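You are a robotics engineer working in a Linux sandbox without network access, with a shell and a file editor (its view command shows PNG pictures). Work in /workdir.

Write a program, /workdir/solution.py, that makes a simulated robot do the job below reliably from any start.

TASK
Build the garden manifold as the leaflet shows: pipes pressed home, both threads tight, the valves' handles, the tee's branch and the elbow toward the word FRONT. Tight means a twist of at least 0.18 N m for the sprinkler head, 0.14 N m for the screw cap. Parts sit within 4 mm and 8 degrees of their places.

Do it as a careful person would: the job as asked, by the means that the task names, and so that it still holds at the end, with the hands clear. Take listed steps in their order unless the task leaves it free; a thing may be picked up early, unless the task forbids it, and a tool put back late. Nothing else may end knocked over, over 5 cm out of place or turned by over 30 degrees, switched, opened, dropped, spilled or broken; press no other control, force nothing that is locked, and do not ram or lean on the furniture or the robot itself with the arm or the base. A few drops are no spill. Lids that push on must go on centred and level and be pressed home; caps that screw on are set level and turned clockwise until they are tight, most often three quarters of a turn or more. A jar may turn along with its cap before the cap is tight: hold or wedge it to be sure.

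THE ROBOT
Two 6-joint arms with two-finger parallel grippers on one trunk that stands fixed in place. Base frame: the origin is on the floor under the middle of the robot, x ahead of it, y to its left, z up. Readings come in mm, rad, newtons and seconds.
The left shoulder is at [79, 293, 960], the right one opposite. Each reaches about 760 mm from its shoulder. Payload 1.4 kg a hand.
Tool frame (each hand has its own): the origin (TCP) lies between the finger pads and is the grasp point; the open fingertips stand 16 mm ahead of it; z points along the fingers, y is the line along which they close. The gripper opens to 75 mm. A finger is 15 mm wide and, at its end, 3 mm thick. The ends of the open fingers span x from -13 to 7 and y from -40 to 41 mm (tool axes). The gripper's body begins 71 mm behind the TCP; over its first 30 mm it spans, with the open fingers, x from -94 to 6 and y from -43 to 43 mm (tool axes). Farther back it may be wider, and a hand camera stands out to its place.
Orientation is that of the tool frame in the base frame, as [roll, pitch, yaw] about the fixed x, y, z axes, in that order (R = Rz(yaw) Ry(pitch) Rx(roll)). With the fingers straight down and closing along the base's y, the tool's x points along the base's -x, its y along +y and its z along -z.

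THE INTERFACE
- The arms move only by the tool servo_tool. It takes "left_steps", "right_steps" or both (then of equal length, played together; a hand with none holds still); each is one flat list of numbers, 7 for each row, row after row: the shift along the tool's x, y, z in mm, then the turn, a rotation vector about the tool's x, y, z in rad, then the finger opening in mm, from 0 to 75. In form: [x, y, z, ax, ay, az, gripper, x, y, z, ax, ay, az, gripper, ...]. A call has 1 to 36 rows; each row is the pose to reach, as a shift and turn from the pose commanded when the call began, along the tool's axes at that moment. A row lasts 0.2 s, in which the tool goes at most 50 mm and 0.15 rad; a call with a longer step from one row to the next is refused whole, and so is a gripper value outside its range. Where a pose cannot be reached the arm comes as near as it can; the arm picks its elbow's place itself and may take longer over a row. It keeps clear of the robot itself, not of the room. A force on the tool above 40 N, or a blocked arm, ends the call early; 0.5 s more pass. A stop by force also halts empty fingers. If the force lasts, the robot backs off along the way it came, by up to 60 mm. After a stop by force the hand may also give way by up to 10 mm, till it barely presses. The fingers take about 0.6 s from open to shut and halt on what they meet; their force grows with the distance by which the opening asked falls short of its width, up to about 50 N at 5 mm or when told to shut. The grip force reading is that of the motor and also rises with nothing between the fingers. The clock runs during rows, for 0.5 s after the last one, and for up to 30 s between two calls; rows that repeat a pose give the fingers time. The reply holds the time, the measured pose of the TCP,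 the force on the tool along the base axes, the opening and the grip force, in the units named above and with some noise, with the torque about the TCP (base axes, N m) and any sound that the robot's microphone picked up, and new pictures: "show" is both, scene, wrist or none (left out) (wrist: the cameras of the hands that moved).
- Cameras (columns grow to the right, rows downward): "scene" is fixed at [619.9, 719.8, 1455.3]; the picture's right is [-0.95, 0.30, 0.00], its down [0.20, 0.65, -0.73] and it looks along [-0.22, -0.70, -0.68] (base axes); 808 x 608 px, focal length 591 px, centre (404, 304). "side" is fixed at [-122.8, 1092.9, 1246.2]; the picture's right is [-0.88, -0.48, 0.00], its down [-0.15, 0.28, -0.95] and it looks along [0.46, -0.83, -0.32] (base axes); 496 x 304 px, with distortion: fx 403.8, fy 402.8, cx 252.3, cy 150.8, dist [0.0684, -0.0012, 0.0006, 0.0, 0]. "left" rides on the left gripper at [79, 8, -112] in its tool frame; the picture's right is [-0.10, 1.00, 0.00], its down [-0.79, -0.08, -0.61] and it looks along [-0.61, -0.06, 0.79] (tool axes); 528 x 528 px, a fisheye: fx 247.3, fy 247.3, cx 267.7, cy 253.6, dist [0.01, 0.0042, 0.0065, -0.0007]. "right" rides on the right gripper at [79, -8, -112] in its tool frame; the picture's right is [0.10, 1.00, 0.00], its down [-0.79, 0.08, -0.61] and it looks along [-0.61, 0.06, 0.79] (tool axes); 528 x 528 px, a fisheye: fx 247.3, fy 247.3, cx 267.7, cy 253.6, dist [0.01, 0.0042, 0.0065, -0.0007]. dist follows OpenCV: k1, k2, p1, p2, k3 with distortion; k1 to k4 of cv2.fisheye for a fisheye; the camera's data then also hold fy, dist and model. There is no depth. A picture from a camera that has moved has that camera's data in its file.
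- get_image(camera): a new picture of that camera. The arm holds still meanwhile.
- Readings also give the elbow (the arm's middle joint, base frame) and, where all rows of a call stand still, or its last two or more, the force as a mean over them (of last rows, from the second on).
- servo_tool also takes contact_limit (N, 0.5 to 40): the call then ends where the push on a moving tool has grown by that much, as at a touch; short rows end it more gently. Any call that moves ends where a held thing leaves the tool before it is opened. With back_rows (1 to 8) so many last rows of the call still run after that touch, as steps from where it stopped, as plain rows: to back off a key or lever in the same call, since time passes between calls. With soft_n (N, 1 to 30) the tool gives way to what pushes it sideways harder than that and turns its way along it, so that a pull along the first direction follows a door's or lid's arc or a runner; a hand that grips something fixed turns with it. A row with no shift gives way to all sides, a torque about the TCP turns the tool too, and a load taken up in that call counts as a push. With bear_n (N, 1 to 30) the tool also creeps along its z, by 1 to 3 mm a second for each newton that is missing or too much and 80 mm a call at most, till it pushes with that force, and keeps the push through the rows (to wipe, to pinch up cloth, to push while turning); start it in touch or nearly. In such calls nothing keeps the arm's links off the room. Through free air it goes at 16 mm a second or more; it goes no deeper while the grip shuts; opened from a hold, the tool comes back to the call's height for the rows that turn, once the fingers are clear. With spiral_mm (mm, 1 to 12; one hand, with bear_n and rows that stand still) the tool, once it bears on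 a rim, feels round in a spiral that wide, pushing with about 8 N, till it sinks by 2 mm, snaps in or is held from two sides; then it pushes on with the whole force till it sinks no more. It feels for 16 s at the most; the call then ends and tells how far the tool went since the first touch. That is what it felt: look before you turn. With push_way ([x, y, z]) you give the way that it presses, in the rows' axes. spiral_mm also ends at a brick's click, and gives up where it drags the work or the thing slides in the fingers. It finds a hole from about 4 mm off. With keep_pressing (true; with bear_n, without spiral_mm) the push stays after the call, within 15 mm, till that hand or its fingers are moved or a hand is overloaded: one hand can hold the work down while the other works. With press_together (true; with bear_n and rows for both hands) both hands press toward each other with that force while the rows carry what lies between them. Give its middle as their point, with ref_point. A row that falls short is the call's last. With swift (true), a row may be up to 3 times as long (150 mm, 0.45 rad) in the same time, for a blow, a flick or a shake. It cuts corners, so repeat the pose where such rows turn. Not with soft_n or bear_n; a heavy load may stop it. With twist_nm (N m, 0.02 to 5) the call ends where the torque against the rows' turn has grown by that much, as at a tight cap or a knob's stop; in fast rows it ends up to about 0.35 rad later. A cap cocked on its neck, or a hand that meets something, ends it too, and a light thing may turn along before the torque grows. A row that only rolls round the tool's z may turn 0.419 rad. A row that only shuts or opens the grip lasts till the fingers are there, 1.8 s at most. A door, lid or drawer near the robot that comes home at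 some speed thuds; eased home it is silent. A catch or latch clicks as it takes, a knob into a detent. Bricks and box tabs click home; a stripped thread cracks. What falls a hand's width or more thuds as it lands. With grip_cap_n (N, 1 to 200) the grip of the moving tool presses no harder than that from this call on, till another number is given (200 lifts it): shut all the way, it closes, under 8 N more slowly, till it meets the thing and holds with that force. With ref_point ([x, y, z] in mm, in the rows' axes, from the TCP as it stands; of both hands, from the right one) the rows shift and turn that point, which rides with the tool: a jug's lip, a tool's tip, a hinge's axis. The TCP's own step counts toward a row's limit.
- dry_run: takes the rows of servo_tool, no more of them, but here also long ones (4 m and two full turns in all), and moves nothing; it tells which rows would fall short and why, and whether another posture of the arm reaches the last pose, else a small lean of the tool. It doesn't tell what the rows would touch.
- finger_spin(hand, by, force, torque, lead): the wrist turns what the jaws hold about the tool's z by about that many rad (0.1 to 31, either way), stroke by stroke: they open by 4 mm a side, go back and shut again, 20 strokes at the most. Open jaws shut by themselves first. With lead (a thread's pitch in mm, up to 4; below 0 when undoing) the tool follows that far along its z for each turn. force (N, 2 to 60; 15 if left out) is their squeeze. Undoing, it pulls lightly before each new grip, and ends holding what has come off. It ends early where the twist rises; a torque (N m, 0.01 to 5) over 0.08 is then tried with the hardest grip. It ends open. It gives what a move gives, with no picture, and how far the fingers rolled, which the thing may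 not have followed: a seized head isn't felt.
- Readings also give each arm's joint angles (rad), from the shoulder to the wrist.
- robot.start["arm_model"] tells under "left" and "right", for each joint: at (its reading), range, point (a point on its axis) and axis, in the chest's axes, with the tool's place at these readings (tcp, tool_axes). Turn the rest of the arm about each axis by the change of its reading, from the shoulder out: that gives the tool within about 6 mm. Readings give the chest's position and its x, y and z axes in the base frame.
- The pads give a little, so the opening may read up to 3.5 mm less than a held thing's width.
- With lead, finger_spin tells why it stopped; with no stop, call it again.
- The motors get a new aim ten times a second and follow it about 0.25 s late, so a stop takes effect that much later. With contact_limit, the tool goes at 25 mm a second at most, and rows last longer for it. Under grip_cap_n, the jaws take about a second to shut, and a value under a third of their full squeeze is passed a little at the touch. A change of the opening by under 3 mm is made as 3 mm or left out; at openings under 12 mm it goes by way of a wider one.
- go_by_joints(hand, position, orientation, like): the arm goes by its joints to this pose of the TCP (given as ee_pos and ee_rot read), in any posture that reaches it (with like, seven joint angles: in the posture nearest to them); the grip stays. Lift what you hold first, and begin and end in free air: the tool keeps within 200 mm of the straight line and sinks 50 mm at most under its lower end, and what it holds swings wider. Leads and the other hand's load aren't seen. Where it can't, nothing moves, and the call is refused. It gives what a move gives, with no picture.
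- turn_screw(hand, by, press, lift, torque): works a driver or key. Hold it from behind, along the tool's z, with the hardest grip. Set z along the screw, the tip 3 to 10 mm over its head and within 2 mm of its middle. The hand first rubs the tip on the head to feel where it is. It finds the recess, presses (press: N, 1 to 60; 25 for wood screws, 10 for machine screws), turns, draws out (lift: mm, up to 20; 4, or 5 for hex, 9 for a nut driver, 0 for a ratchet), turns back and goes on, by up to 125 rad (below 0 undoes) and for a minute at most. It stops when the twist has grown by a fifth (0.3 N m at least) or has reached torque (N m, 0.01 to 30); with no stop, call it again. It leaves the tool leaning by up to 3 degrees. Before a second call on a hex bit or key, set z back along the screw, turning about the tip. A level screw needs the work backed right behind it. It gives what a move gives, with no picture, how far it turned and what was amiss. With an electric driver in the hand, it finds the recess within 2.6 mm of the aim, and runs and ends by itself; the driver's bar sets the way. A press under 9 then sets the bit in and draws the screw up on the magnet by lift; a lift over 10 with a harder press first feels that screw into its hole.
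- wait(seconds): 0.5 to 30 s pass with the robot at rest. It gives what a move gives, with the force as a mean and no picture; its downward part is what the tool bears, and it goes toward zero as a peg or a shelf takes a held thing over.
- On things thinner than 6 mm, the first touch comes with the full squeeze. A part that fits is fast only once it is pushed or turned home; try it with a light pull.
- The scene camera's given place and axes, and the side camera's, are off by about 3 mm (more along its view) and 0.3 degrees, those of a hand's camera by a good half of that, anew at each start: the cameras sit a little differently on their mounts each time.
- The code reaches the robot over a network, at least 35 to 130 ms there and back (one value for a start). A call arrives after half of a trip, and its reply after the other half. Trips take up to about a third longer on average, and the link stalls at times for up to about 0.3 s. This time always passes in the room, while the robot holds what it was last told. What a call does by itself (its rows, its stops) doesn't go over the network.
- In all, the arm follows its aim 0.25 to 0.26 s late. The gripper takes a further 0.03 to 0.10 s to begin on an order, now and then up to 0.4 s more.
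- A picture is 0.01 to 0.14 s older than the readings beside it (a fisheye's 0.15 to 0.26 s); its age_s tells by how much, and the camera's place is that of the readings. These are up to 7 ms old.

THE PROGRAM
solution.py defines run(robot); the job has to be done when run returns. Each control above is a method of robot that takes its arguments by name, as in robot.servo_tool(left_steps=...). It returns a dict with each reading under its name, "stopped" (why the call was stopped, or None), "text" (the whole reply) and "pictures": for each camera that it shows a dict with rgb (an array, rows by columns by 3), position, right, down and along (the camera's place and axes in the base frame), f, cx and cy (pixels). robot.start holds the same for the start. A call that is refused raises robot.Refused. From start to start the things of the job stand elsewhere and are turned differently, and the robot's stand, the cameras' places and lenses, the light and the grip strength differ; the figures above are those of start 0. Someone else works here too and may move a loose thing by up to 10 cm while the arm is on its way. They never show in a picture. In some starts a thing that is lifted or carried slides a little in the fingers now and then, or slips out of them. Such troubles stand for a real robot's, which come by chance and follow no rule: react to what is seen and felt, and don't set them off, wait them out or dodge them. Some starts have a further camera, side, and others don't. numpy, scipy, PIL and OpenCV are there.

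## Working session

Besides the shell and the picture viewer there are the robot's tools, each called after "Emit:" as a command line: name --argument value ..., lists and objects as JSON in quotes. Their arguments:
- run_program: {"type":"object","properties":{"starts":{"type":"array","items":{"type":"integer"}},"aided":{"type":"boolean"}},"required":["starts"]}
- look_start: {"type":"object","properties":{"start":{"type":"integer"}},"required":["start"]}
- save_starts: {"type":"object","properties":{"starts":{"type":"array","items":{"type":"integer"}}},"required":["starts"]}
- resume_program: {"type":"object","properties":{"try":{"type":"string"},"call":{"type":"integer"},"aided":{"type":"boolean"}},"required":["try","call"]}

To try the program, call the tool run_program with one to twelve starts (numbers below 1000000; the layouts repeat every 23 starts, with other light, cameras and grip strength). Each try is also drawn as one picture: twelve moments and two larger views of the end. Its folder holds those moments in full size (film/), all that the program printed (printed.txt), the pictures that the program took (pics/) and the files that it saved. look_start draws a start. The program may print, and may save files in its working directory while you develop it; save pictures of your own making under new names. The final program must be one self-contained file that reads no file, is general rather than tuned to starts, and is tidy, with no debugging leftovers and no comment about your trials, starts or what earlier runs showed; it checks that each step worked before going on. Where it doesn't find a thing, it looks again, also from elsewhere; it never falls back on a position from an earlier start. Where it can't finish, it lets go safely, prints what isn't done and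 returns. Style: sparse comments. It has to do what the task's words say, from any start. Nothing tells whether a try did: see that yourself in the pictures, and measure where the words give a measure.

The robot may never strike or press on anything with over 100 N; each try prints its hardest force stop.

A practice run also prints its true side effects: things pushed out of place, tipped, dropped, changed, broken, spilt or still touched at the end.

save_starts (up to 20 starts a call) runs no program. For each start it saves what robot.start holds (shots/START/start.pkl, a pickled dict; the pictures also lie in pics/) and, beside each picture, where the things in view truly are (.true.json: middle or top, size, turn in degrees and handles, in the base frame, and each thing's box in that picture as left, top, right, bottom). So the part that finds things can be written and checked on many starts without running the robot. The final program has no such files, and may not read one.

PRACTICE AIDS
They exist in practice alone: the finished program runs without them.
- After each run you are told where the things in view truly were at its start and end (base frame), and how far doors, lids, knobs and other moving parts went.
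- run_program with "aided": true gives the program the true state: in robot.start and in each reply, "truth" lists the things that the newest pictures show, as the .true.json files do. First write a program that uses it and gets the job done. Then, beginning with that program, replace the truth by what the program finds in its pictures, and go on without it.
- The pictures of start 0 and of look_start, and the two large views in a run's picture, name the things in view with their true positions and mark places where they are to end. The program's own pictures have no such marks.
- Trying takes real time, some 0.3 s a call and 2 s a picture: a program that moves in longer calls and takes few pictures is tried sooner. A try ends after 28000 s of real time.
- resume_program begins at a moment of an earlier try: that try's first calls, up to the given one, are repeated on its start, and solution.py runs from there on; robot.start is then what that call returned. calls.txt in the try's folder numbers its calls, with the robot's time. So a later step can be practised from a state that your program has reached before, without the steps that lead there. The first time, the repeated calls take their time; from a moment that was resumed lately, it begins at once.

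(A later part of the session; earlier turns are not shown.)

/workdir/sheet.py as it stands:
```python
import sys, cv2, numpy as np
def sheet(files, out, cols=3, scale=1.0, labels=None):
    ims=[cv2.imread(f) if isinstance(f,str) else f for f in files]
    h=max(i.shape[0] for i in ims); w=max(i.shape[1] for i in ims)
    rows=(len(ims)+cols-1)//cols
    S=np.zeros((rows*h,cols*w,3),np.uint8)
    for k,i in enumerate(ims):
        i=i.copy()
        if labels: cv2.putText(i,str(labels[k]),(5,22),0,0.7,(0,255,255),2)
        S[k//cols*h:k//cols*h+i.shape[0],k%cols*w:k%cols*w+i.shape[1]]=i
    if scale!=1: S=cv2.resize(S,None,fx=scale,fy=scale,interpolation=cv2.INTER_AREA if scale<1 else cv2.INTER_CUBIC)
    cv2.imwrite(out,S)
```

View /workdir/v/s0.png

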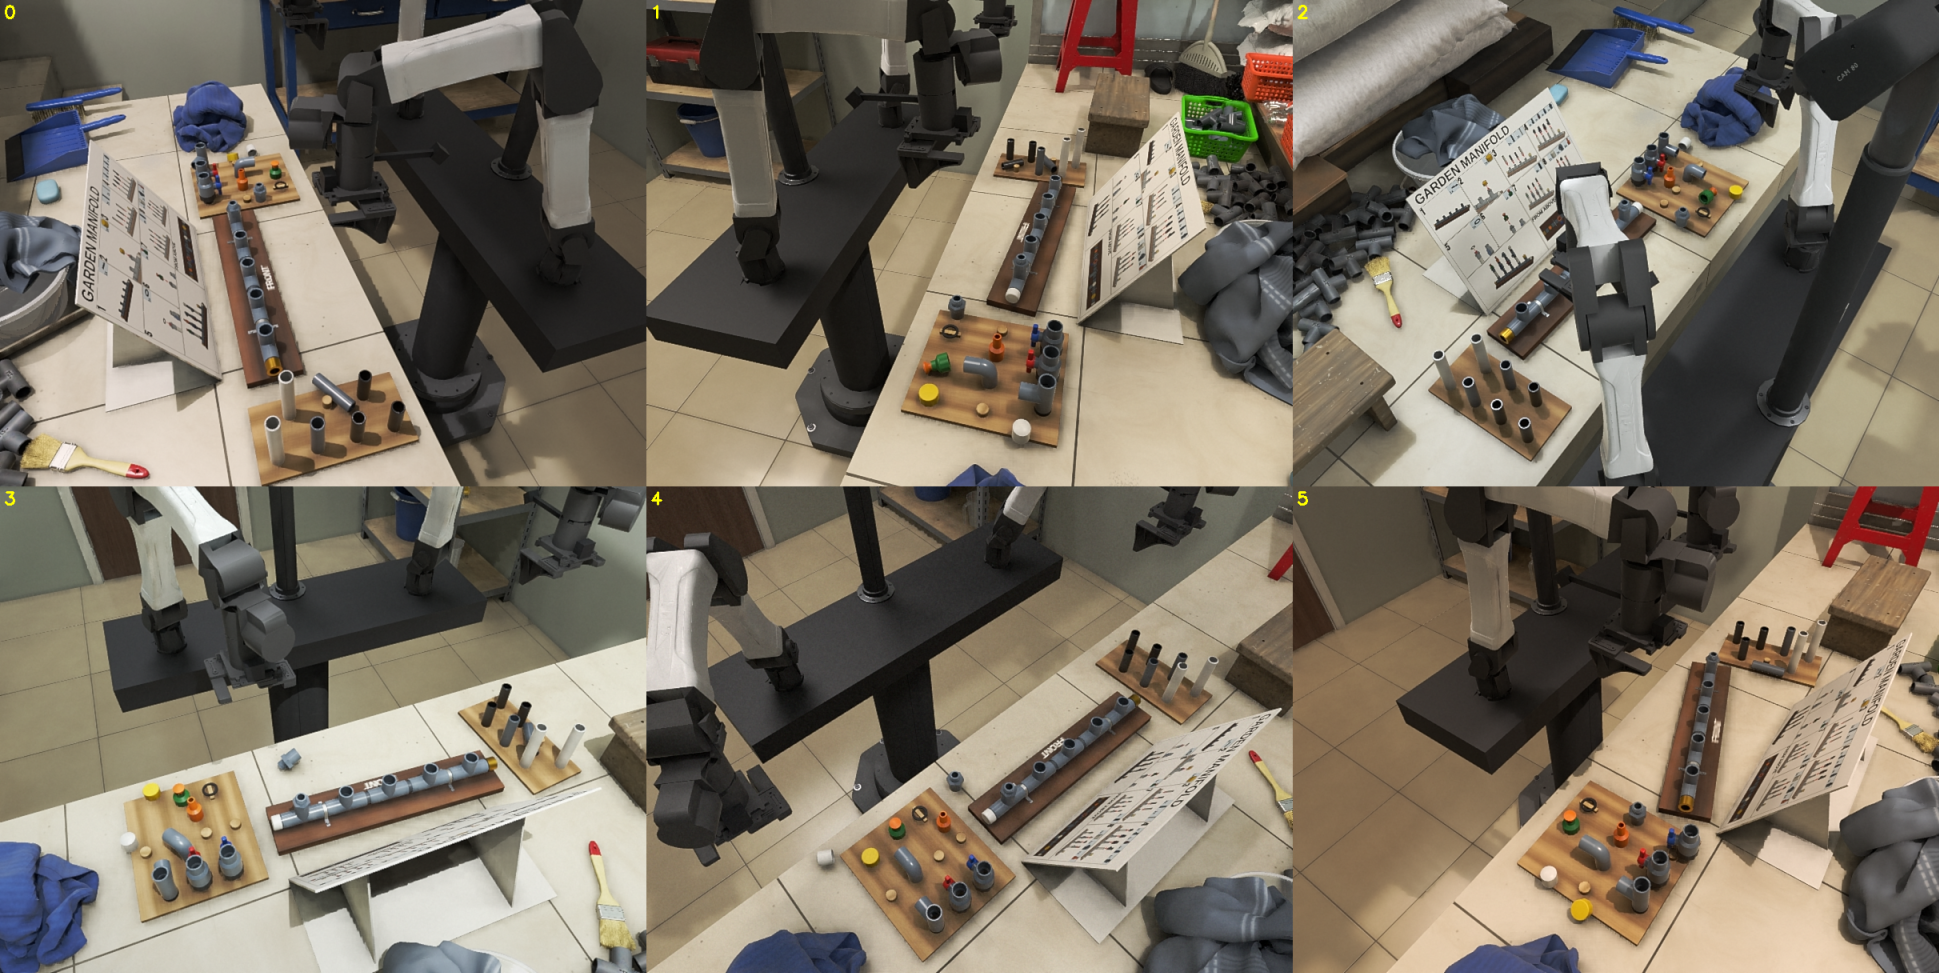

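View /workdir/v/s6.png

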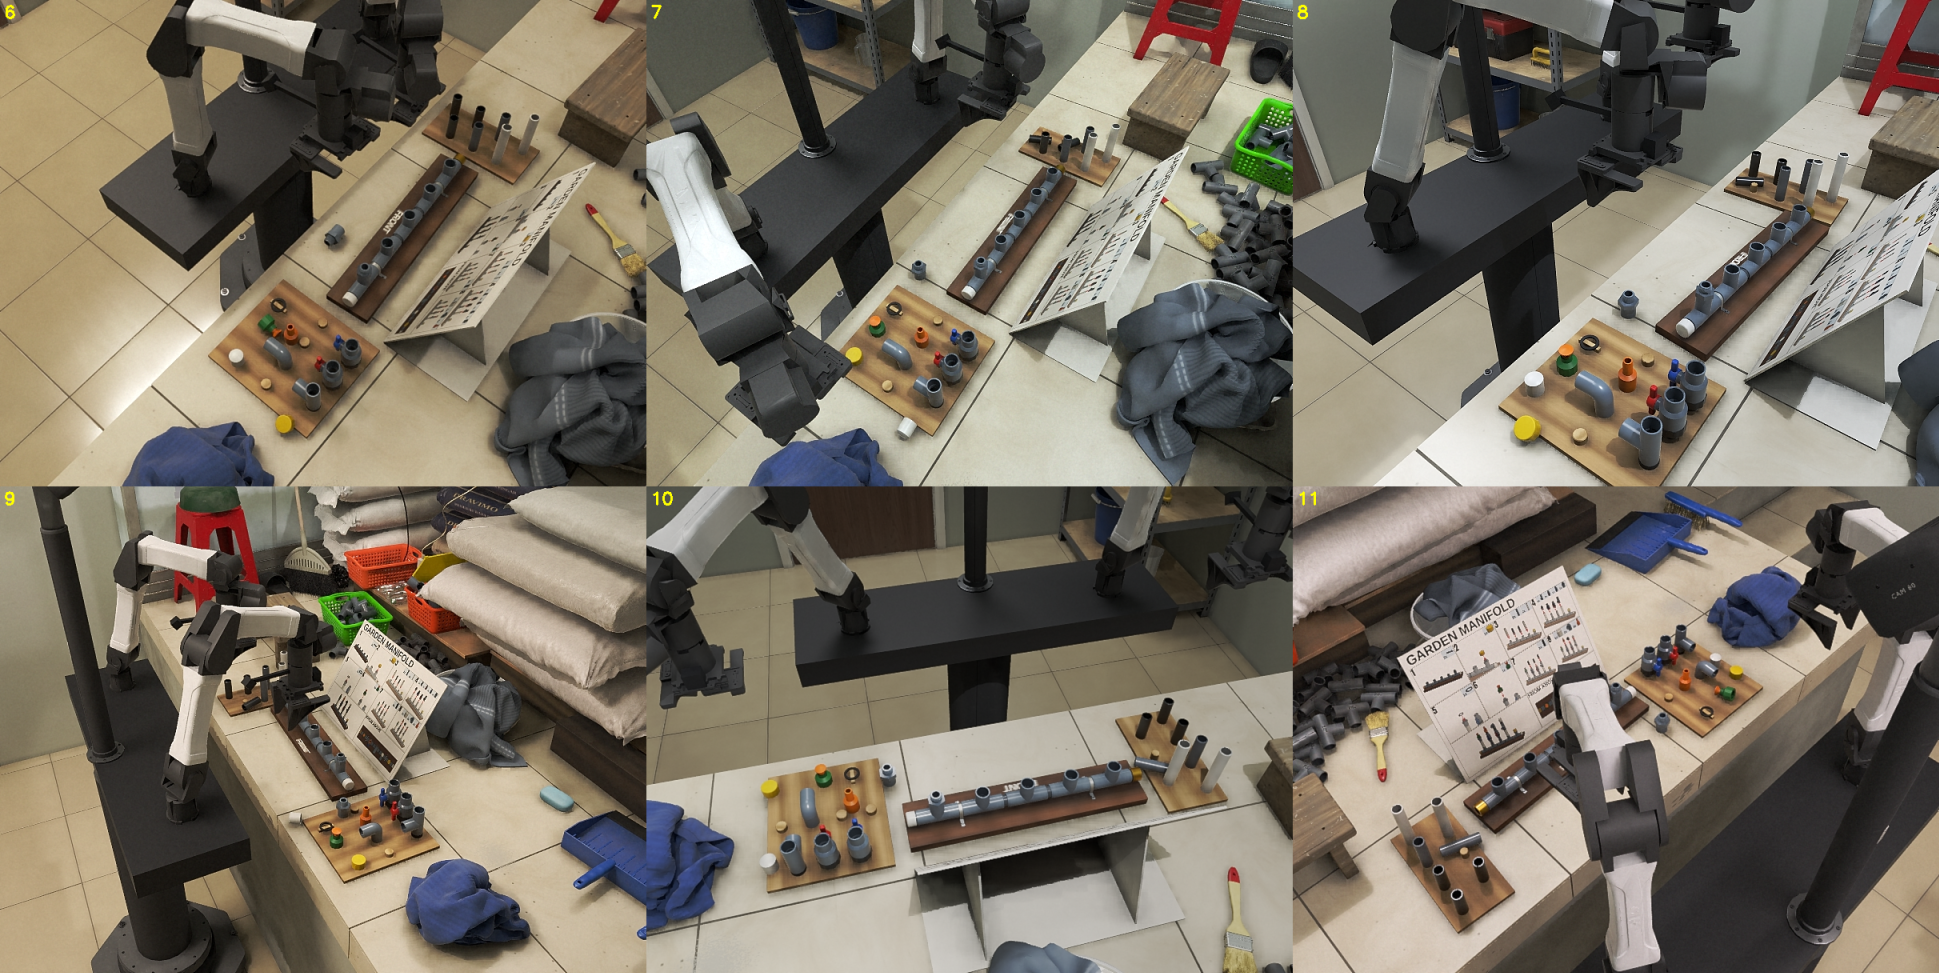

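View /workdir/v/s12.png

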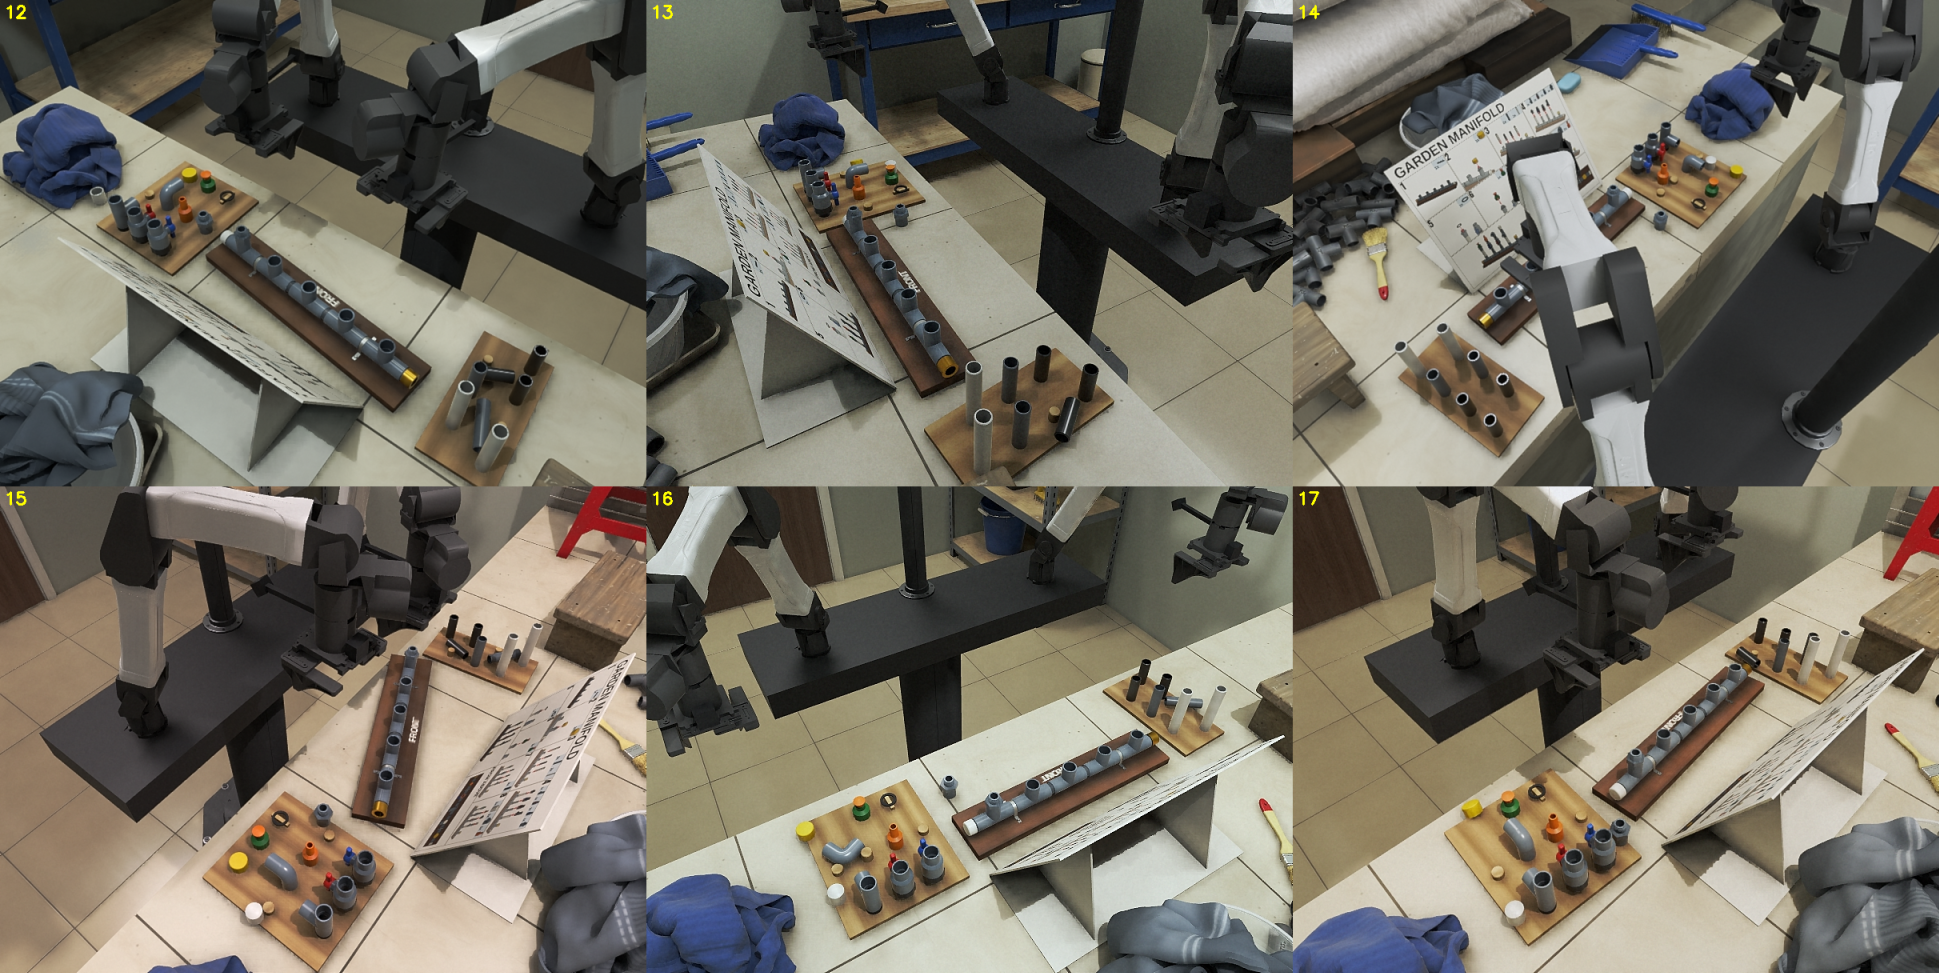

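View /workdir/v/s18.png

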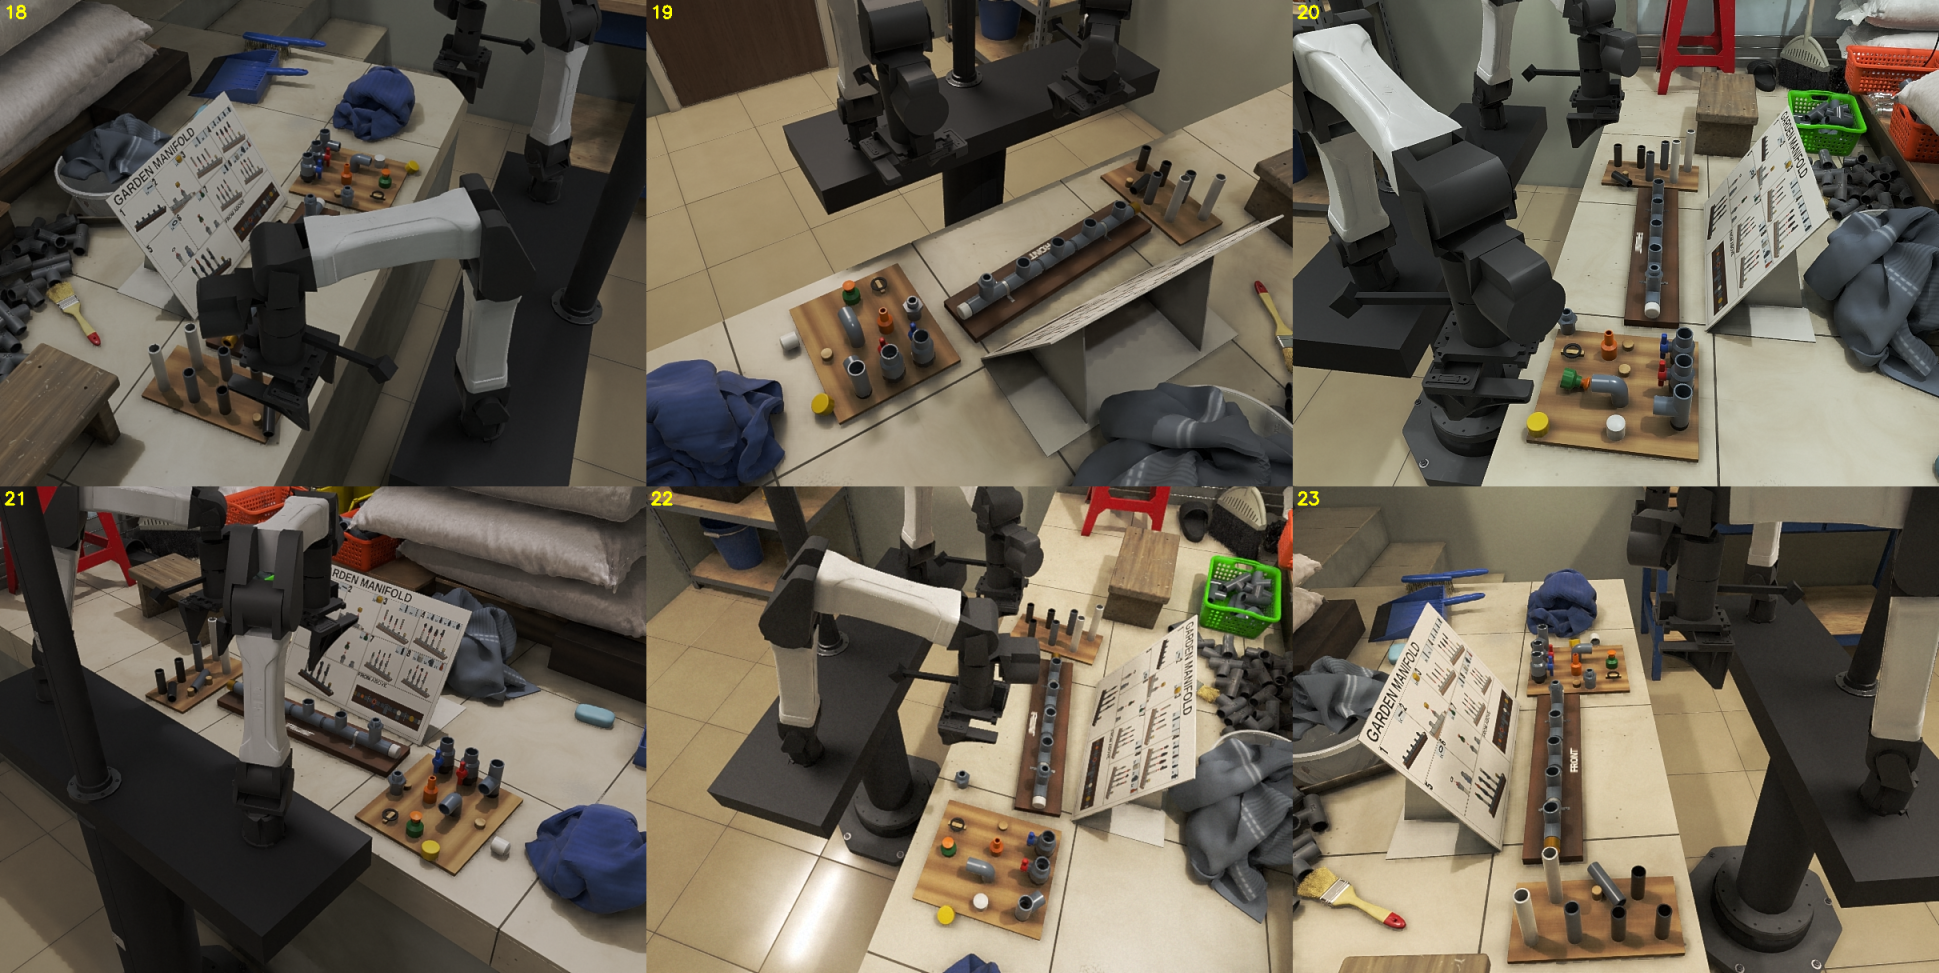

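```bash
cd /workdir; cat > solution.py <<'E'
import numpy as np, pickle, json
from scipy.spatial.transform import Rotation as Rot
def pose(r,h):
    return np.array(r[h+'_ee_pos']), Rot.from_euler('xyz',r[h+'_ee_rot']).as_matrix()
def run(robot):
    r=robot.start
    print(json.dumps(r.get('truth'))[:6000])
    print([a for a in dir(robot)])
    h='left'
    p,R=pose(r,h)
    def go(p2,R2,g=75,show='wrist'):
        nonlocal p,R
        d=R.T@(np.array(p2)-p); w=Rot.from_matrix(R.T@R2).as_rotvec()
        n=int(max(np.linalg.norm(d)/40,np.linalg.norm(w)/0.12))+1
        rows=[]
        for i in range(1,n+3):
            k=min(i/n,1); rows+= list(d*k)+list(w*k)+[g]
        r=robot.servo_tool(**{h+'_steps':[float(x) for x in rows]},show=show)
        p,R=np.array(p2,float),R2
        print('cmd',p2,Rot.from_matrix(R2).as_euler('xyz').round(3)); print(r['text'])
        return r
    D=np.diag([-1.,1,-1])
    def pit(a): return Rot.from_euler('y',-a,degrees=True).as_matrix()@D
    go([450,150,1000],pit(30))
    go([560,150,1000],pit(60))
    for y in (160,50,-60):
        for z in (1000,930):
            go([600 if z<950 else 660,y,z],pit(55))
            robot.wait(seconds=0.5)
            robot.get_image(camera='left')
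E
```

```text
(no output)
```

Emit:
run_program --starts '[0]' --aided true

```text
start 0: the program ran to its end; ended at 21 s after 20 calls; force stops 0; side effects: none; picture: runs/003_start0/film.png
truly, at the start (base frame, mm): manifold header middle [564.0, 48.0, 767.0], turned -90.0 degrees; threaded adaptor middle [486.0, -223.0, 752.0], turned -66.0 degrees; rubber washer middle [427.0, -256.0, 738.0], turned -90.0 degrees; blue-handled stop valve middle [602.0, -256.0, 768.0], turned -90.0 degrees; red-handled stop valve middle [602.0, -311.0, 768.0], turned -90.0 degrees; banded tee middle [611.0, -382.0, 768.0], turned 145.0 degrees; hose tail middle [519.0, -283.0, 756.0], turned -90.0 degrees; spout elbow middle [504.0, -338.0, 756.0], turned -90.0 degrees; stop end middle [465.0, -448.0, 733.0], turned 1.0 degrees; long pipe middle [594.0, 411.0, 786.0], turned -92.0 degrees; short pipe middle [531.0, 412.0, 769.0], turned -92.0 degrees; short pipe middle [480.0, 337.0, 740.0], turned 29.0 degrees; long pipe middle [559.0, 348.0, 786.0], turned -92.0 degrees; sprinkler head middle [427.0, -311.0, 751.0], turned -90.0 degrees; screw cap middle [521.0, -427.0, 736.0], turned 167.0 degrees; stub pipe middle [405.0, 416.0, 760.0], turned -92.0 degrees
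truly, at the end (base frame, mm): manifold header middle [564.0, 48.0, 767.0], turned -90.0 degrees; threaded adaptor middle [486.0, -223.0, 752.0], turned -66.0 degrees; rubber washer middle [427.0, -256.0, 738.0], turned -90.0 degrees; blue-handled stop valve middle [602.0, -256.0, 768.0], turned -90.0 degrees; red-handled stop valve middle [602.0, -311.0, 768.0], turned -90.0 degrees; banded tee middle [611.0, -382.0, 768.0], turned 145.0 degrees; hose tail middle [519.0, -283.0, 756.0], turned -90.0 degrees; spout elbow middle [504.0, -338.0, 756.0], turned -90.0 degrees; stop end middle [465.0, -448.0, 733.0], turned 1.0 degrees; long pipe middle [594.0, 411.0, 786.0], turned -92.0 degrees; short pipe middle [531.0, 412.0, 769.0], turned -92.0 degrees; short pipe middle [480.0, 337.0, 740.0], turned 29.0 degrees; long pipe middle [559.0, 348.0, 786.0], turned -92.0 degrees; sprinkler head middle [427.0, -311.0, 751.0], turned -90.0 degrees; screw cap middle [521.0, -427.0, 736.0], turned 167.0 degrees; stub pipe middle [405.0, 416.0, 760.0], turned -92.0 degrees
0.15]
left_wrist_torque: [0.0, 0.04, -0.05]
left_finger_gap: 75.0
left_grasp_force: 0.0
left_joint angles: [0.518, 0.719, 0.0, 1.325, 0.227, 1.983, 0.314]
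left_elbow: [228.1, 204.0, 1158.9]
right_ee_pos: [268.4, -454.9, 1018.5]
right_ee_rot: [-3.126, 0.0, 3.138]
right_wrist_force: [0.6, -0.2, -0.3]
right_mean force: [0.47, 0.2, -0.13]
right_wrist_torque: [-0.03, 0.01, 0.04]
right_finger_gap: 75.0
right_grasp_force: 0.1
right_joint angles: [-0.543, 0.094, 0.0, 1.574, 1.466, 1.585, -0.539]
right_elbow: [97.9, -322.9, 1223.1]
left joints allow a turn about the tool's z of: [2.443, -1.745]
chest position: [-0.0, -0.1, 959.8]
chest axes: [[1.0, 0.0, 0.0], [0.0, 1.0, 0.0], [0.0, 0.0, 1.0]]
cmd [660, -60, 1000] [3.142 0.96  3.142]
clock: 17.1
left_ee_pos: [633.3, -10.2, 970.1]
left_ee_rot: [-3.14, 0.958, 3.136]
left_wrist_force: [-2.4, 1.4, 0.0]
left_wrist_torque: [-0.03, 0.01, -0.05]
left_finger_gap: 75.0
left_grasp_force: 0.0
left_joint angles: [0.59, 1.154, 0.0, 0.326, 0.791, 2.037, 0.363]
left_elbow: [277.0, 155.1, 1066.9]
left hand out of reach, approached as far as the arm can: row 3 (row 3: the arm is stretched; short by 24.0 mm and 0.0 rad)
right_ee_pos: [268.4, -454.9, 1018.5]
right_ee_rot: [-3.126, 0.0, 3.138]
right_wrist_force: [0.0, 0.6, -0.7]
right_wrist_torque: [-0.01, 0.04, 0.01]
right_finger_gap: 75.0
right_grasp_force: 0.0
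right_joint angles: [-0.543, 0.094, 0.0, 1.574, 1.466, 1.585, -0.539]
right_elbow: [97.9, -322.9, 1223.1]
left joints allow a turn about the tool's z of: [0.0, -1.571]
chest position: [-0.0, -0.1, 959.8]
chest axes: [[1.0, 0.0, 0.0], [0.0, 1.0, 0.0], [0.0, 0.0, 1.0]]
cmd [600, -60, 930] [3.142 0.96  3.142]
clock: 20.1
left_ee_pos: [572.7, -9.3, 889.6]
left_ee_rot: [3.12, 0.939, 3.119]
left_wrist_force: [2.2, -1.3, 0.3]
left_mean force: [1.92, -1.37, -0.14]
left_wrist_torque: [0.01, 0.04, -0.03]
left_finger_gap: 75.0
left_grasp_force: 0.1
left_joint angles: [0.654, 0.817, 0.0, 1.265, 0.236, 2.087, 0.414]
left_elbow: [227.8, 171.1, 1141.1]
right_ee_pos: [268.4, -454.9, 1018.5]
right_ee_rot: [-3.126, 0.0, 3.138]
right_wrist_force: [0.4, 0.5, 0.5]
right_mean force: [-0.06, 0.16, 0.24]
right_wrist_torque: [0.0, 0.0, 0.02]
right_finger_gap: 75.0
right_grasp_force: 0.0
right_joint angles: [-0.543, 0.094, 0.0, 1.574, 1.466, 1.585, -0.539]
right_elbow: [97.9, -322.9, 1223.1]
left joints allow a turn about the tool's z of: [2.443, -1.571]
chest position: [-0.0, -0.1, 959.8]
chest axes: [[1.0, 0.0, 0.0], [0.0, 1.0, 0.0], [0.0, 0.0, 1.0]]
```

```bash
cd /workdir; ls runs/003_start0 runs/003_start0/*/; cat runs/003_start0/calls.txt | cut -c1-200; head -c 9000 runs/003_start0/printed.txt; grep -E "^cmd|left_ee" runs/003_start0/printed.txt
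```

```text
runs/003_start0:
calls.txt
film
film.png
pics
printed.txt
solution.py

runs/003_start0/film/:
00_0s.png
01_0s.png
02_6s.png
03_6s.png
04_6s.png
05_12s.png
06_12s.png
07_17s.png
08_17s.png
09_17s.png
10_21s.png
11_21s.png

runs/003_start0/pics/:
000_left.json
000_left.png
000_right.json
000_right.png
000_scene.json
000_scene.png
000_side.json
000_side.png
001_left.json
001_left.png
002_left.json
002_left.png
003_left.json
003_left.png
006_left.json
006_left.png
007_left.json
007_left.png
009_left.json
009_left.png
010_left.json
010_left.png
013_left.json
013_left.png
014_left.json
014_left.png
016_left.json
016_left.png
017_left.json
017_left.png
020_left.json
020_left.png
021_left.json
021_left.png
023_left.json
023_left.png
1 2.0 s servo_tool
2 4.2 s servo_tool
3 5.8 s servo_tool
4 7.0 s wait
5 7.1 s get_image
6 8.7 s servo_tool
7 9.9 s wait
8 10.1 s get_image
9 11.5 s servo_tool
10 12.7 s wait
11 12.8 s get_image
12 14.5 s servo_tool
13 15.6 s wait
14 15.8 s get_image
15 17.1 s servo_tool
16 18.3 s wait
17 18.4 s get_image
18 20.1 s servo_tool
19 21.2 s wait
20 21.4 s get_image
[{"name": "manifold header", "centre": [564.0, 48.0, 767.0], "size": [460.0, 100.0, 94.0], "yaw": -90.0, "tilt": 0, "foot_top_z": [720.0, 813.0]}, {"name": "threaded adaptor", "centre": [486.0, -223.0, 752.0], "size": [31.0, 36.0, 46.0], "yaw": -66.0, "tilt": 0, "foot_top_z": [729.0, 775.0]}, {"name": "rubber washer", "centre": [427.0, -256.0, 738.0], "size": [31.0, 31.0, 3.0], "yaw": -90.0, "tilt": 0, "foot_top_z": [737.0, 740.0]}, {"name": "blue-handled stop valve", "centre": [602.0, -256.0, 768.0], "size": [40.0, 56.0, 78.0], "yaw": -90.0, "tilt": 0, "foot_top_z": [729.0, 807.0]}, {"name": "red-handled stop valve", "centre": [602.0, -311.0, 768.0], "size": [40.0, 56.0, 78.0], "yaw":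 -90.0, "tilt": 0, "foot_top_z": [729.0, 807.0]}, {"name": "banded tee", "centre": [611.0, -382.0, 768.0], "size": [27.0, 54.0, 78.0], "yaw": 145.0, "tilt": 0, "foot_top_z": [729.0, 807.0]}, {"name": "hose tail", "centre": [519.0, -283.0, 756.0], "size": [27.0, 27.0, 55.0], "yaw": -90.0, "tilt": 0, "foot_top_z": [729.0, 784.0]}, {"name": "spout elbow", "centre": [504.0, -338.0, 756.0], "size": [27.0, 54.0, 54.0], "yaw": -90.0, "tilt": 4, "foot_top_z": [727.0, 784.0]}, {"name": "stop end", "centre": [465.0, -448.0, 733.0], "size": [27.0, 27.0, 30.0], "yaw": 1.0, "tilt": 89, "foot_top_z": [715.0, 752.0]}, {"name": "long pipe", "centre": [594.0, 411.0, 786.0], "size": [22.0, 22.0, 115.0], "yaw": -92.0, "tilt": 0, "foot_top_z": [729.0, 844.0]}, {"name": "short pipe", "centre": [531.0, 412.0, 769.0], "size": [22.0, 22.0, 80.0], "yaw": -92.0, "tilt": 0, "foot_top_z": [729.0, 809.0]}, {"name": "short pipe", "centre": [480.0, 337.0, 740.0], "size": [22.0, 22.0, 80.0], "yaw": 29.0, "tilt": 90, "foot_top_z": [727.0, 753.0]}, {"name": "long pipe", "centre": [559.0, 348.0, 786.0], "size": [22.0, 22.0, 115.0], "yaw": -92.0, "tilt": 0, "foot_top_z": [729.0, 844.0]}, {"name": "sprinkler head", "centre": [427.0, -311.0, 751.0], "size": [32.0, 32.0, 45.0], "yaw": -90.0, "tilt": 0, "foot_top_z": [729.0, 774.0]}, {"name": "screw cap", "centre": [521.0, -427.0, 736.0], "size": [32.0, 32.0, 19.0], "yaw": 167.0, "tilt": 29, "foot_top_z": [718.0, 754.0]}, {"name": "stub pipe", "centre": [405.0, 416.0, 760.0], "size": [22.0, 22.0, 62.0], "yaw": -92.0, "tilt": 0, "foot_top_z": [729.0, 791.0]}]
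['Refused', '__class__', '__delattr__', '__dict__', '__dir__', '__doc__', '__eq__', '__firstlineno__', '__format__', '__ge__', '__getattr__', '__getattribute__', '__getstate__', '__gt__', '__hash__', '__init__', '__init_subclass__', '__le__', '__lt__', '__module__', '__ne__', '__new__', '__reduce__', '__reduce_ex__', '__repr__', '__setattr__', '__sizeof__', '__static_attributes__', '__str__', '__subclasshook__', '__weakref__', '_answer', '_n', 'start']
cmd [450, 150, 1000] [3.142 0.524 3.142]
clock: 2.0
left_ee_pos: [446.0, 151.0, 990.9]
left_ee_rot: [3.14, 0.487, -3.138]
left_wrist_force: [0.8, -0.4, -0.1]
left_mean force: [0.08, -0.25, -0.61]
left_wrist_torque: [-0.06, 0.02, 0.0]
left_finger_gap: 75.0
left_grasp_force: 0.0
left_joint angles: [0.407, 0.283, 0.0, 1.484, 0.925, 1.759, 0.367]
left_elbow: [146.0, 262.9, 1214.1]
right_ee_pos: [268.4, -454.9, 1018.5]
right_ee_rot: [-3.126, 0.0, 3.138]
right_wrist_force: [-0.4, -0.4, -0.4]
right_mean force: [0.31, -0.17, 0.45]
right_wrist_torque: [0.04, -0.01, -0.01]
right_finger_gap: 75.0
right_grasp_force: 0.1
right_joint angles: [-0.543, 0.094, 0.0, 1.574, 1.466, 1.585, -0.539]
right_elbow: [97.9, -322.9, 1223.1]
left joints allow a turn about the tool's z of: [2.443, -1.745]
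chest position: [-0.0, -0.1, 959.8]
chest axes: [[1.0, 0.0, 0.0], [0.0, 1.0, 0.0], [0.0, 0.0, 1.0]]
cmd [560, 150, 1000] [3.142 1.047 3.142]
clock: 4.2
left_ee_pos: [558.7, 145.9, 1006.6]
left_ee_rot: [-3.115, 1.054, -3.128]
left_wrist_force: [0.8, -0.4, 0.8]
left_mean force: [0.09, -0.3, 0.92]
left_wrist_torque: [0.01, 0.05, 0.0]
left_finger_gap: 75.0
left_grasp_force: 0.0
left_joint angles: [0.384, 0.286, 0.0, 1.716, 0.117, 1.888, 0.202]
left_elbow: [148.1, 264.8, 1212.9]
right_ee_pos: [268.4, -454.9, 1018.5]
right_ee_rot: [-3.126, 0.0, 3.138]
right_wrist_force: [-0.8, 0.1, 0.5]
right_mean force: [0.25, -0.04, 0.06]
right_wrist_torque: [0.01, 0.0, -0.01]
right_finger_gap: 75.0
right_grasp_force: 0.0
right_joint angles: [-0.543, 0.094, 0.0, 1.574, 1.466, 1.585, -0.539]
right_elbow: [97.9, -322.9, 1223.1]
left joints allow a turn about the tool's z of: [2.269, -1.745]
chest position: [-0.0, -0.1, 959.8]
chest axes: [[1.0, 0.0, 0.0], [0.0, 1.0, 0.0], [0.0, 0.0, 1.0]]
cmd [660, 160, 1000] [3.142 0.96  3.142]
clock: 5.8
left_ee_pos: [658.2, 158.4, 1005.2]
left_ee_rot: [-3.133, 0.977, -3.131]
left_wrist_force: [-3.2, 1.0, -0.5]
left_mean force: [-2.64, 0.75, -0.84]
left_wrist_torque: [0.01, 0.02, 0.03]
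left_finger_gap: 75.0
left_grasp_force: 0.0
left_joint angles: [0.283, 0.716, 0.0, 1.025, 0.445, 1.805, 0.168]
left_elbow: [245.0, 246.0, 1158.9]
right_ee_pos: [268.4, -454.9, 1018.5]
right_ee_rot: [-3.126, 0.0, 3.138]
right_wrist_force: [-0.5, 0.6, -0.2]
right_mean force: [-0.04, -0.2, 0.03]
right_wrist_torque: [0.01, -0.01, -0.02]
right_finger_gap: 75.0
right_grasp_force: 0.0
right_joint angles: [-0.543, 0.094, 0.0, 1.574, 1.466, 1.585, -0.539]
right_elbow: [97.9, -322.9, 1223.1]
left joints allow a turn about the tool's z of: [2.269, -1.92]
chest position: [-0.0, -0.1, 959.8]
chest axes: [[1.0, 0.0, 0.0], [0.0, 1.0, 0.0], [0.0, 0.0, 1.0]]
cmd [600, 160, 930] [3.142 0.96  3.142]
clock: 8.7
left_ee_pos: [600.9, 159.8, 925.0]
left_ee_rot: [3.135, 0.946, 3.129]
left_wrist_force: [1.3, -0.2, -0.3]
left_mean force: [1.95, -0.61, -0.16]
left_wrist_torque: [0.02, 0.01, -0.02]
left_finger_gap: 75.0
left_grasp_force: 0.0
left_joint angles: [0.314, 0.545, 0.0, 1.604, 0.072, 1.822, 0.18]
left_elbow: [208.9, 252.1, 1186.1]
right_ee_pos: [268.4, -454.9, 1018.5]
right_ee_rot: [-3.126, 0.0, 3.138]
right_wrist_force: [0.0, 0.8, -0.3]
right_mean force: [0.01, -0.04, 0.22]
right_wrist_torque: [-0.01, 0.02, 0.03]
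right_finger_gap: 75.0
right_grasp_force: 0.1
right_joint angles: [-0.543, 0.094, 0.0, 1.574, 1.466, 1.585, -0.539]
right_elbow: [97.9, -322.9, 1223.1]
left joints allow a turn about the tool's z of: [2.269, -1.92]
chest position: [-0.0, -0.1, 959.8]
chest axes: [[1.0, 0.0, 0.0], [0.0, 1.0, 0.0], [0.0, 0.0, 1.0]]
cmd [660, 50, 1000] [3.142 0.96  3.142]
clock: 11.5
left_ee_pos: [659.2, 54.8, 1004.3]
left_ee_rot: [-3.129, 0.972, -3.136]
left_wrist_force: [-2.4, 0.8, -0.8]
left_wrist_torque: [-0.04, -0.03, -0.03]
left_finger_gap: 75.0
left_grasp_force: 0.0
left_joint angles: [0.464, 1.047, 0.0, 0.41, 0.763, 1.941, 0.278]
left_elbow: [282.0, 188.8, 1092.1]
left hand out of reach, approached as far as the arm can: row 4 (row 4: the arm is stretched; short by 5.0 mm and 0.0 rad)
right_ee_pos: [268.4, -454.9, 1018.5]
right_ee_rot: [-3.126, 0.0, 3.138]
right_wrist_force: [-0.2, -0.7, -0.4]
right_wrist_torque: [-0.02, 0.01, 0.01]
right_finger_gap: 75.0
right_grasp_force: 0.1
right_joint angles: [-0.543, 0.094, 0.0, 1.574, 1.466, 1.585, -0.539]
right_elbow: [97.9, -322.9, 1223.1]
left joints allow a turn about the tool's z of: [0.0, -1.745]
chest position: [-0.0, -0.1, 959.8]
chest axes: [[1.0, 0.0, 0.0], [0.0, 1.0, 0.0], [0.0, 0.0, 1.0]]
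cmd [600, 50, 930] [3.142 0.96  3.142]
clock: 14.5
left_ee_pos: [599.3, 54.8, 919.7]
left_ee_rot: [3.126, 0.941, 3.124]
left_wrist_force: [2.6, -0.9, 0.7]
left_mean force: [2.39, -0.84, 0.15]
left_wrist_torque: [0.0, 0.04, -0.05]
left_finger_gap: 75.0
left_grasp_force: 0.0
left_joint angles: [0.518, 0.719, 0.0, 1.325, 0.227, 1.983, 0.314]
left_elbow: [228.1, 204.0, 1158.9]
right_ee_pos: [268.4, -454.9, 1018.5]
right_ee_rot: [-3.126, 0.0, 3.138]
right_wrist_force: [0.6, -0.2, -0.3]
right_mean force: [0.47, 0.2, -0.13]
right_wrist_torque: [-0.03, 0.01, 0.04]
right_finger_gap: 75.0
right_grasp_force: 0.1
right_joint angles: [-0.543, 0.094, 0.0, 1.574, 1.466, 1.585, -0.539]
right_elbow: [97.9, -322.9, 1223.1]
left joints allow a turn about the tool's z of: [2.443, -1.745]
chest position: [-0.0, -0.1, 959.8]
chest axes: [[1.0, 0.0, 0.0], [0.0, 1.0, 0.0], [0.0, 0.0, 1.0]]
cmd [660, -60, 1000] [3.142 0.96  3.142]
clock: 17.1
left_ee_pos: [633.3, -10.2, 970.1]
left_ee_rot: [-3.14, 0.958, 3.136]
left_wrist_force: [-2.4, 1.4, 0.0]
left_wrist_torque: [-0.03, 0.01, -0.05]
left_finger_gap: 75.0
left_grasp_force: 0.0
left_joint angles: [0.59, 1.154, 0.0, 0.326, 0.791, 2.037, 0.363]
left_elbow: [277.0, 155.1, 1066.9]
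left hand out of reach, approached as far as the arm can: row 3 (row 3: the arm is stretched; short by 24.0 mm and 0.0 rad)
right_ee_pos: [268.4, -454.9, 1018.5]
right_ee_rot: [-3.126, 0.0, 3.138]
right_wrist_force: [0.0, 0.6, -0.7]
right_wrist_torque: [-0.01, 0.04, 0.01]
right_finger_gap: 75.0
right_grasp_force: 0.0
right_joint angles: [-0.543, 0.094, 0.0, 1.574, 1.466, 1.585, -0.539]
right_elbow: [97.9, -322.9, 1223.1]
left joints allow a turn about the tool's z of: [0.0, -1.571]
chest position: [-0.0, -0.1, 959.8]
chest axes: [[1.0, 0.0, 0.0], [0.0, 1.0cmd [450, 150, 1000] [3.142 0.524 3.142]
left_ee_pos: [446.0, 151.0, 990.9]
left_ee_rot: [3.14, 0.487, -3.138]
cmd [560, 150, 1000] [3.142 1.047 3.142]
left_ee_pos: [558.7, 145.9, 1006.6]
left_ee_rot: [-3.115, 1.054, -3.128]
cmd [660, 160, 1000] [3.142 0.96  3.142]
left_ee_pos: [658.2, 158.4, 1005.2]
left_ee_rot: [-3.133, 0.977, -3.131]
cmd [600, 160, 930] [3.142 0.96  3.142]
left_ee_pos: [600.9, 159.8, 925.0]
left_ee_rot: [3.135, 0.946, 3.129]
cmd [660, 50, 1000] [3.142 0.96  3.142]
left_ee_pos: [659.2, 54.8, 1004.3]
left_ee_rot: [-3.129, 0.972, -3.136]
cmd [600, 50, 930] [3.142 0.96  3.142]
left_ee_pos: [599.3, 54.8, 919.7]
left_ee_rot: [3.126, 0.941, 3.124]
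cmd [660, -60, 1000] [3.142 0.96  3.142]
left_ee_pos: [633.3, -10.2, 970.1]
left_ee_rot: [-3.14, 0.958, 3.136]
cmd [600, -60, 930] [3.142 0.96  3.142]
left_ee_pos: [572.7, -9.3, 889.6]
left_ee_rot: [3.12, 0.939, 3.119]
```

View /workdir/runs/003_start0/film.png

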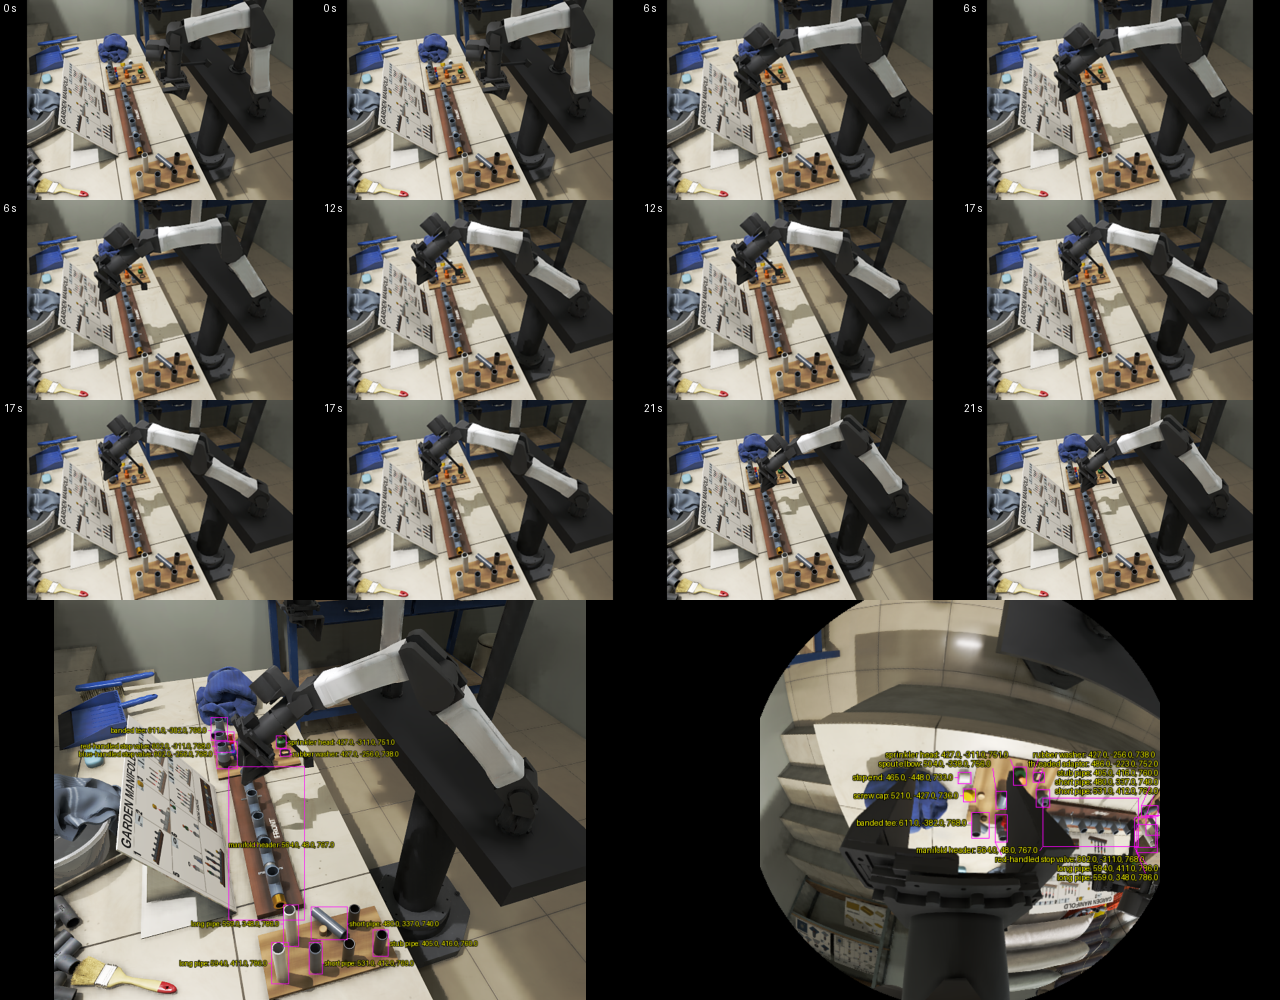

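```bash
cd /workdir; python3 -c "
from sheet import *
fs=[f'runs/003_start0/pics/{n:03d}_left.png' for n in (6,9,13,16,20,23)]
sheet([cv2.rotate(cv2.imread(f),cv2.ROTATE_180) for f in fs],'v/a.png',3,1.25)
"
```

```text
(no output)
```

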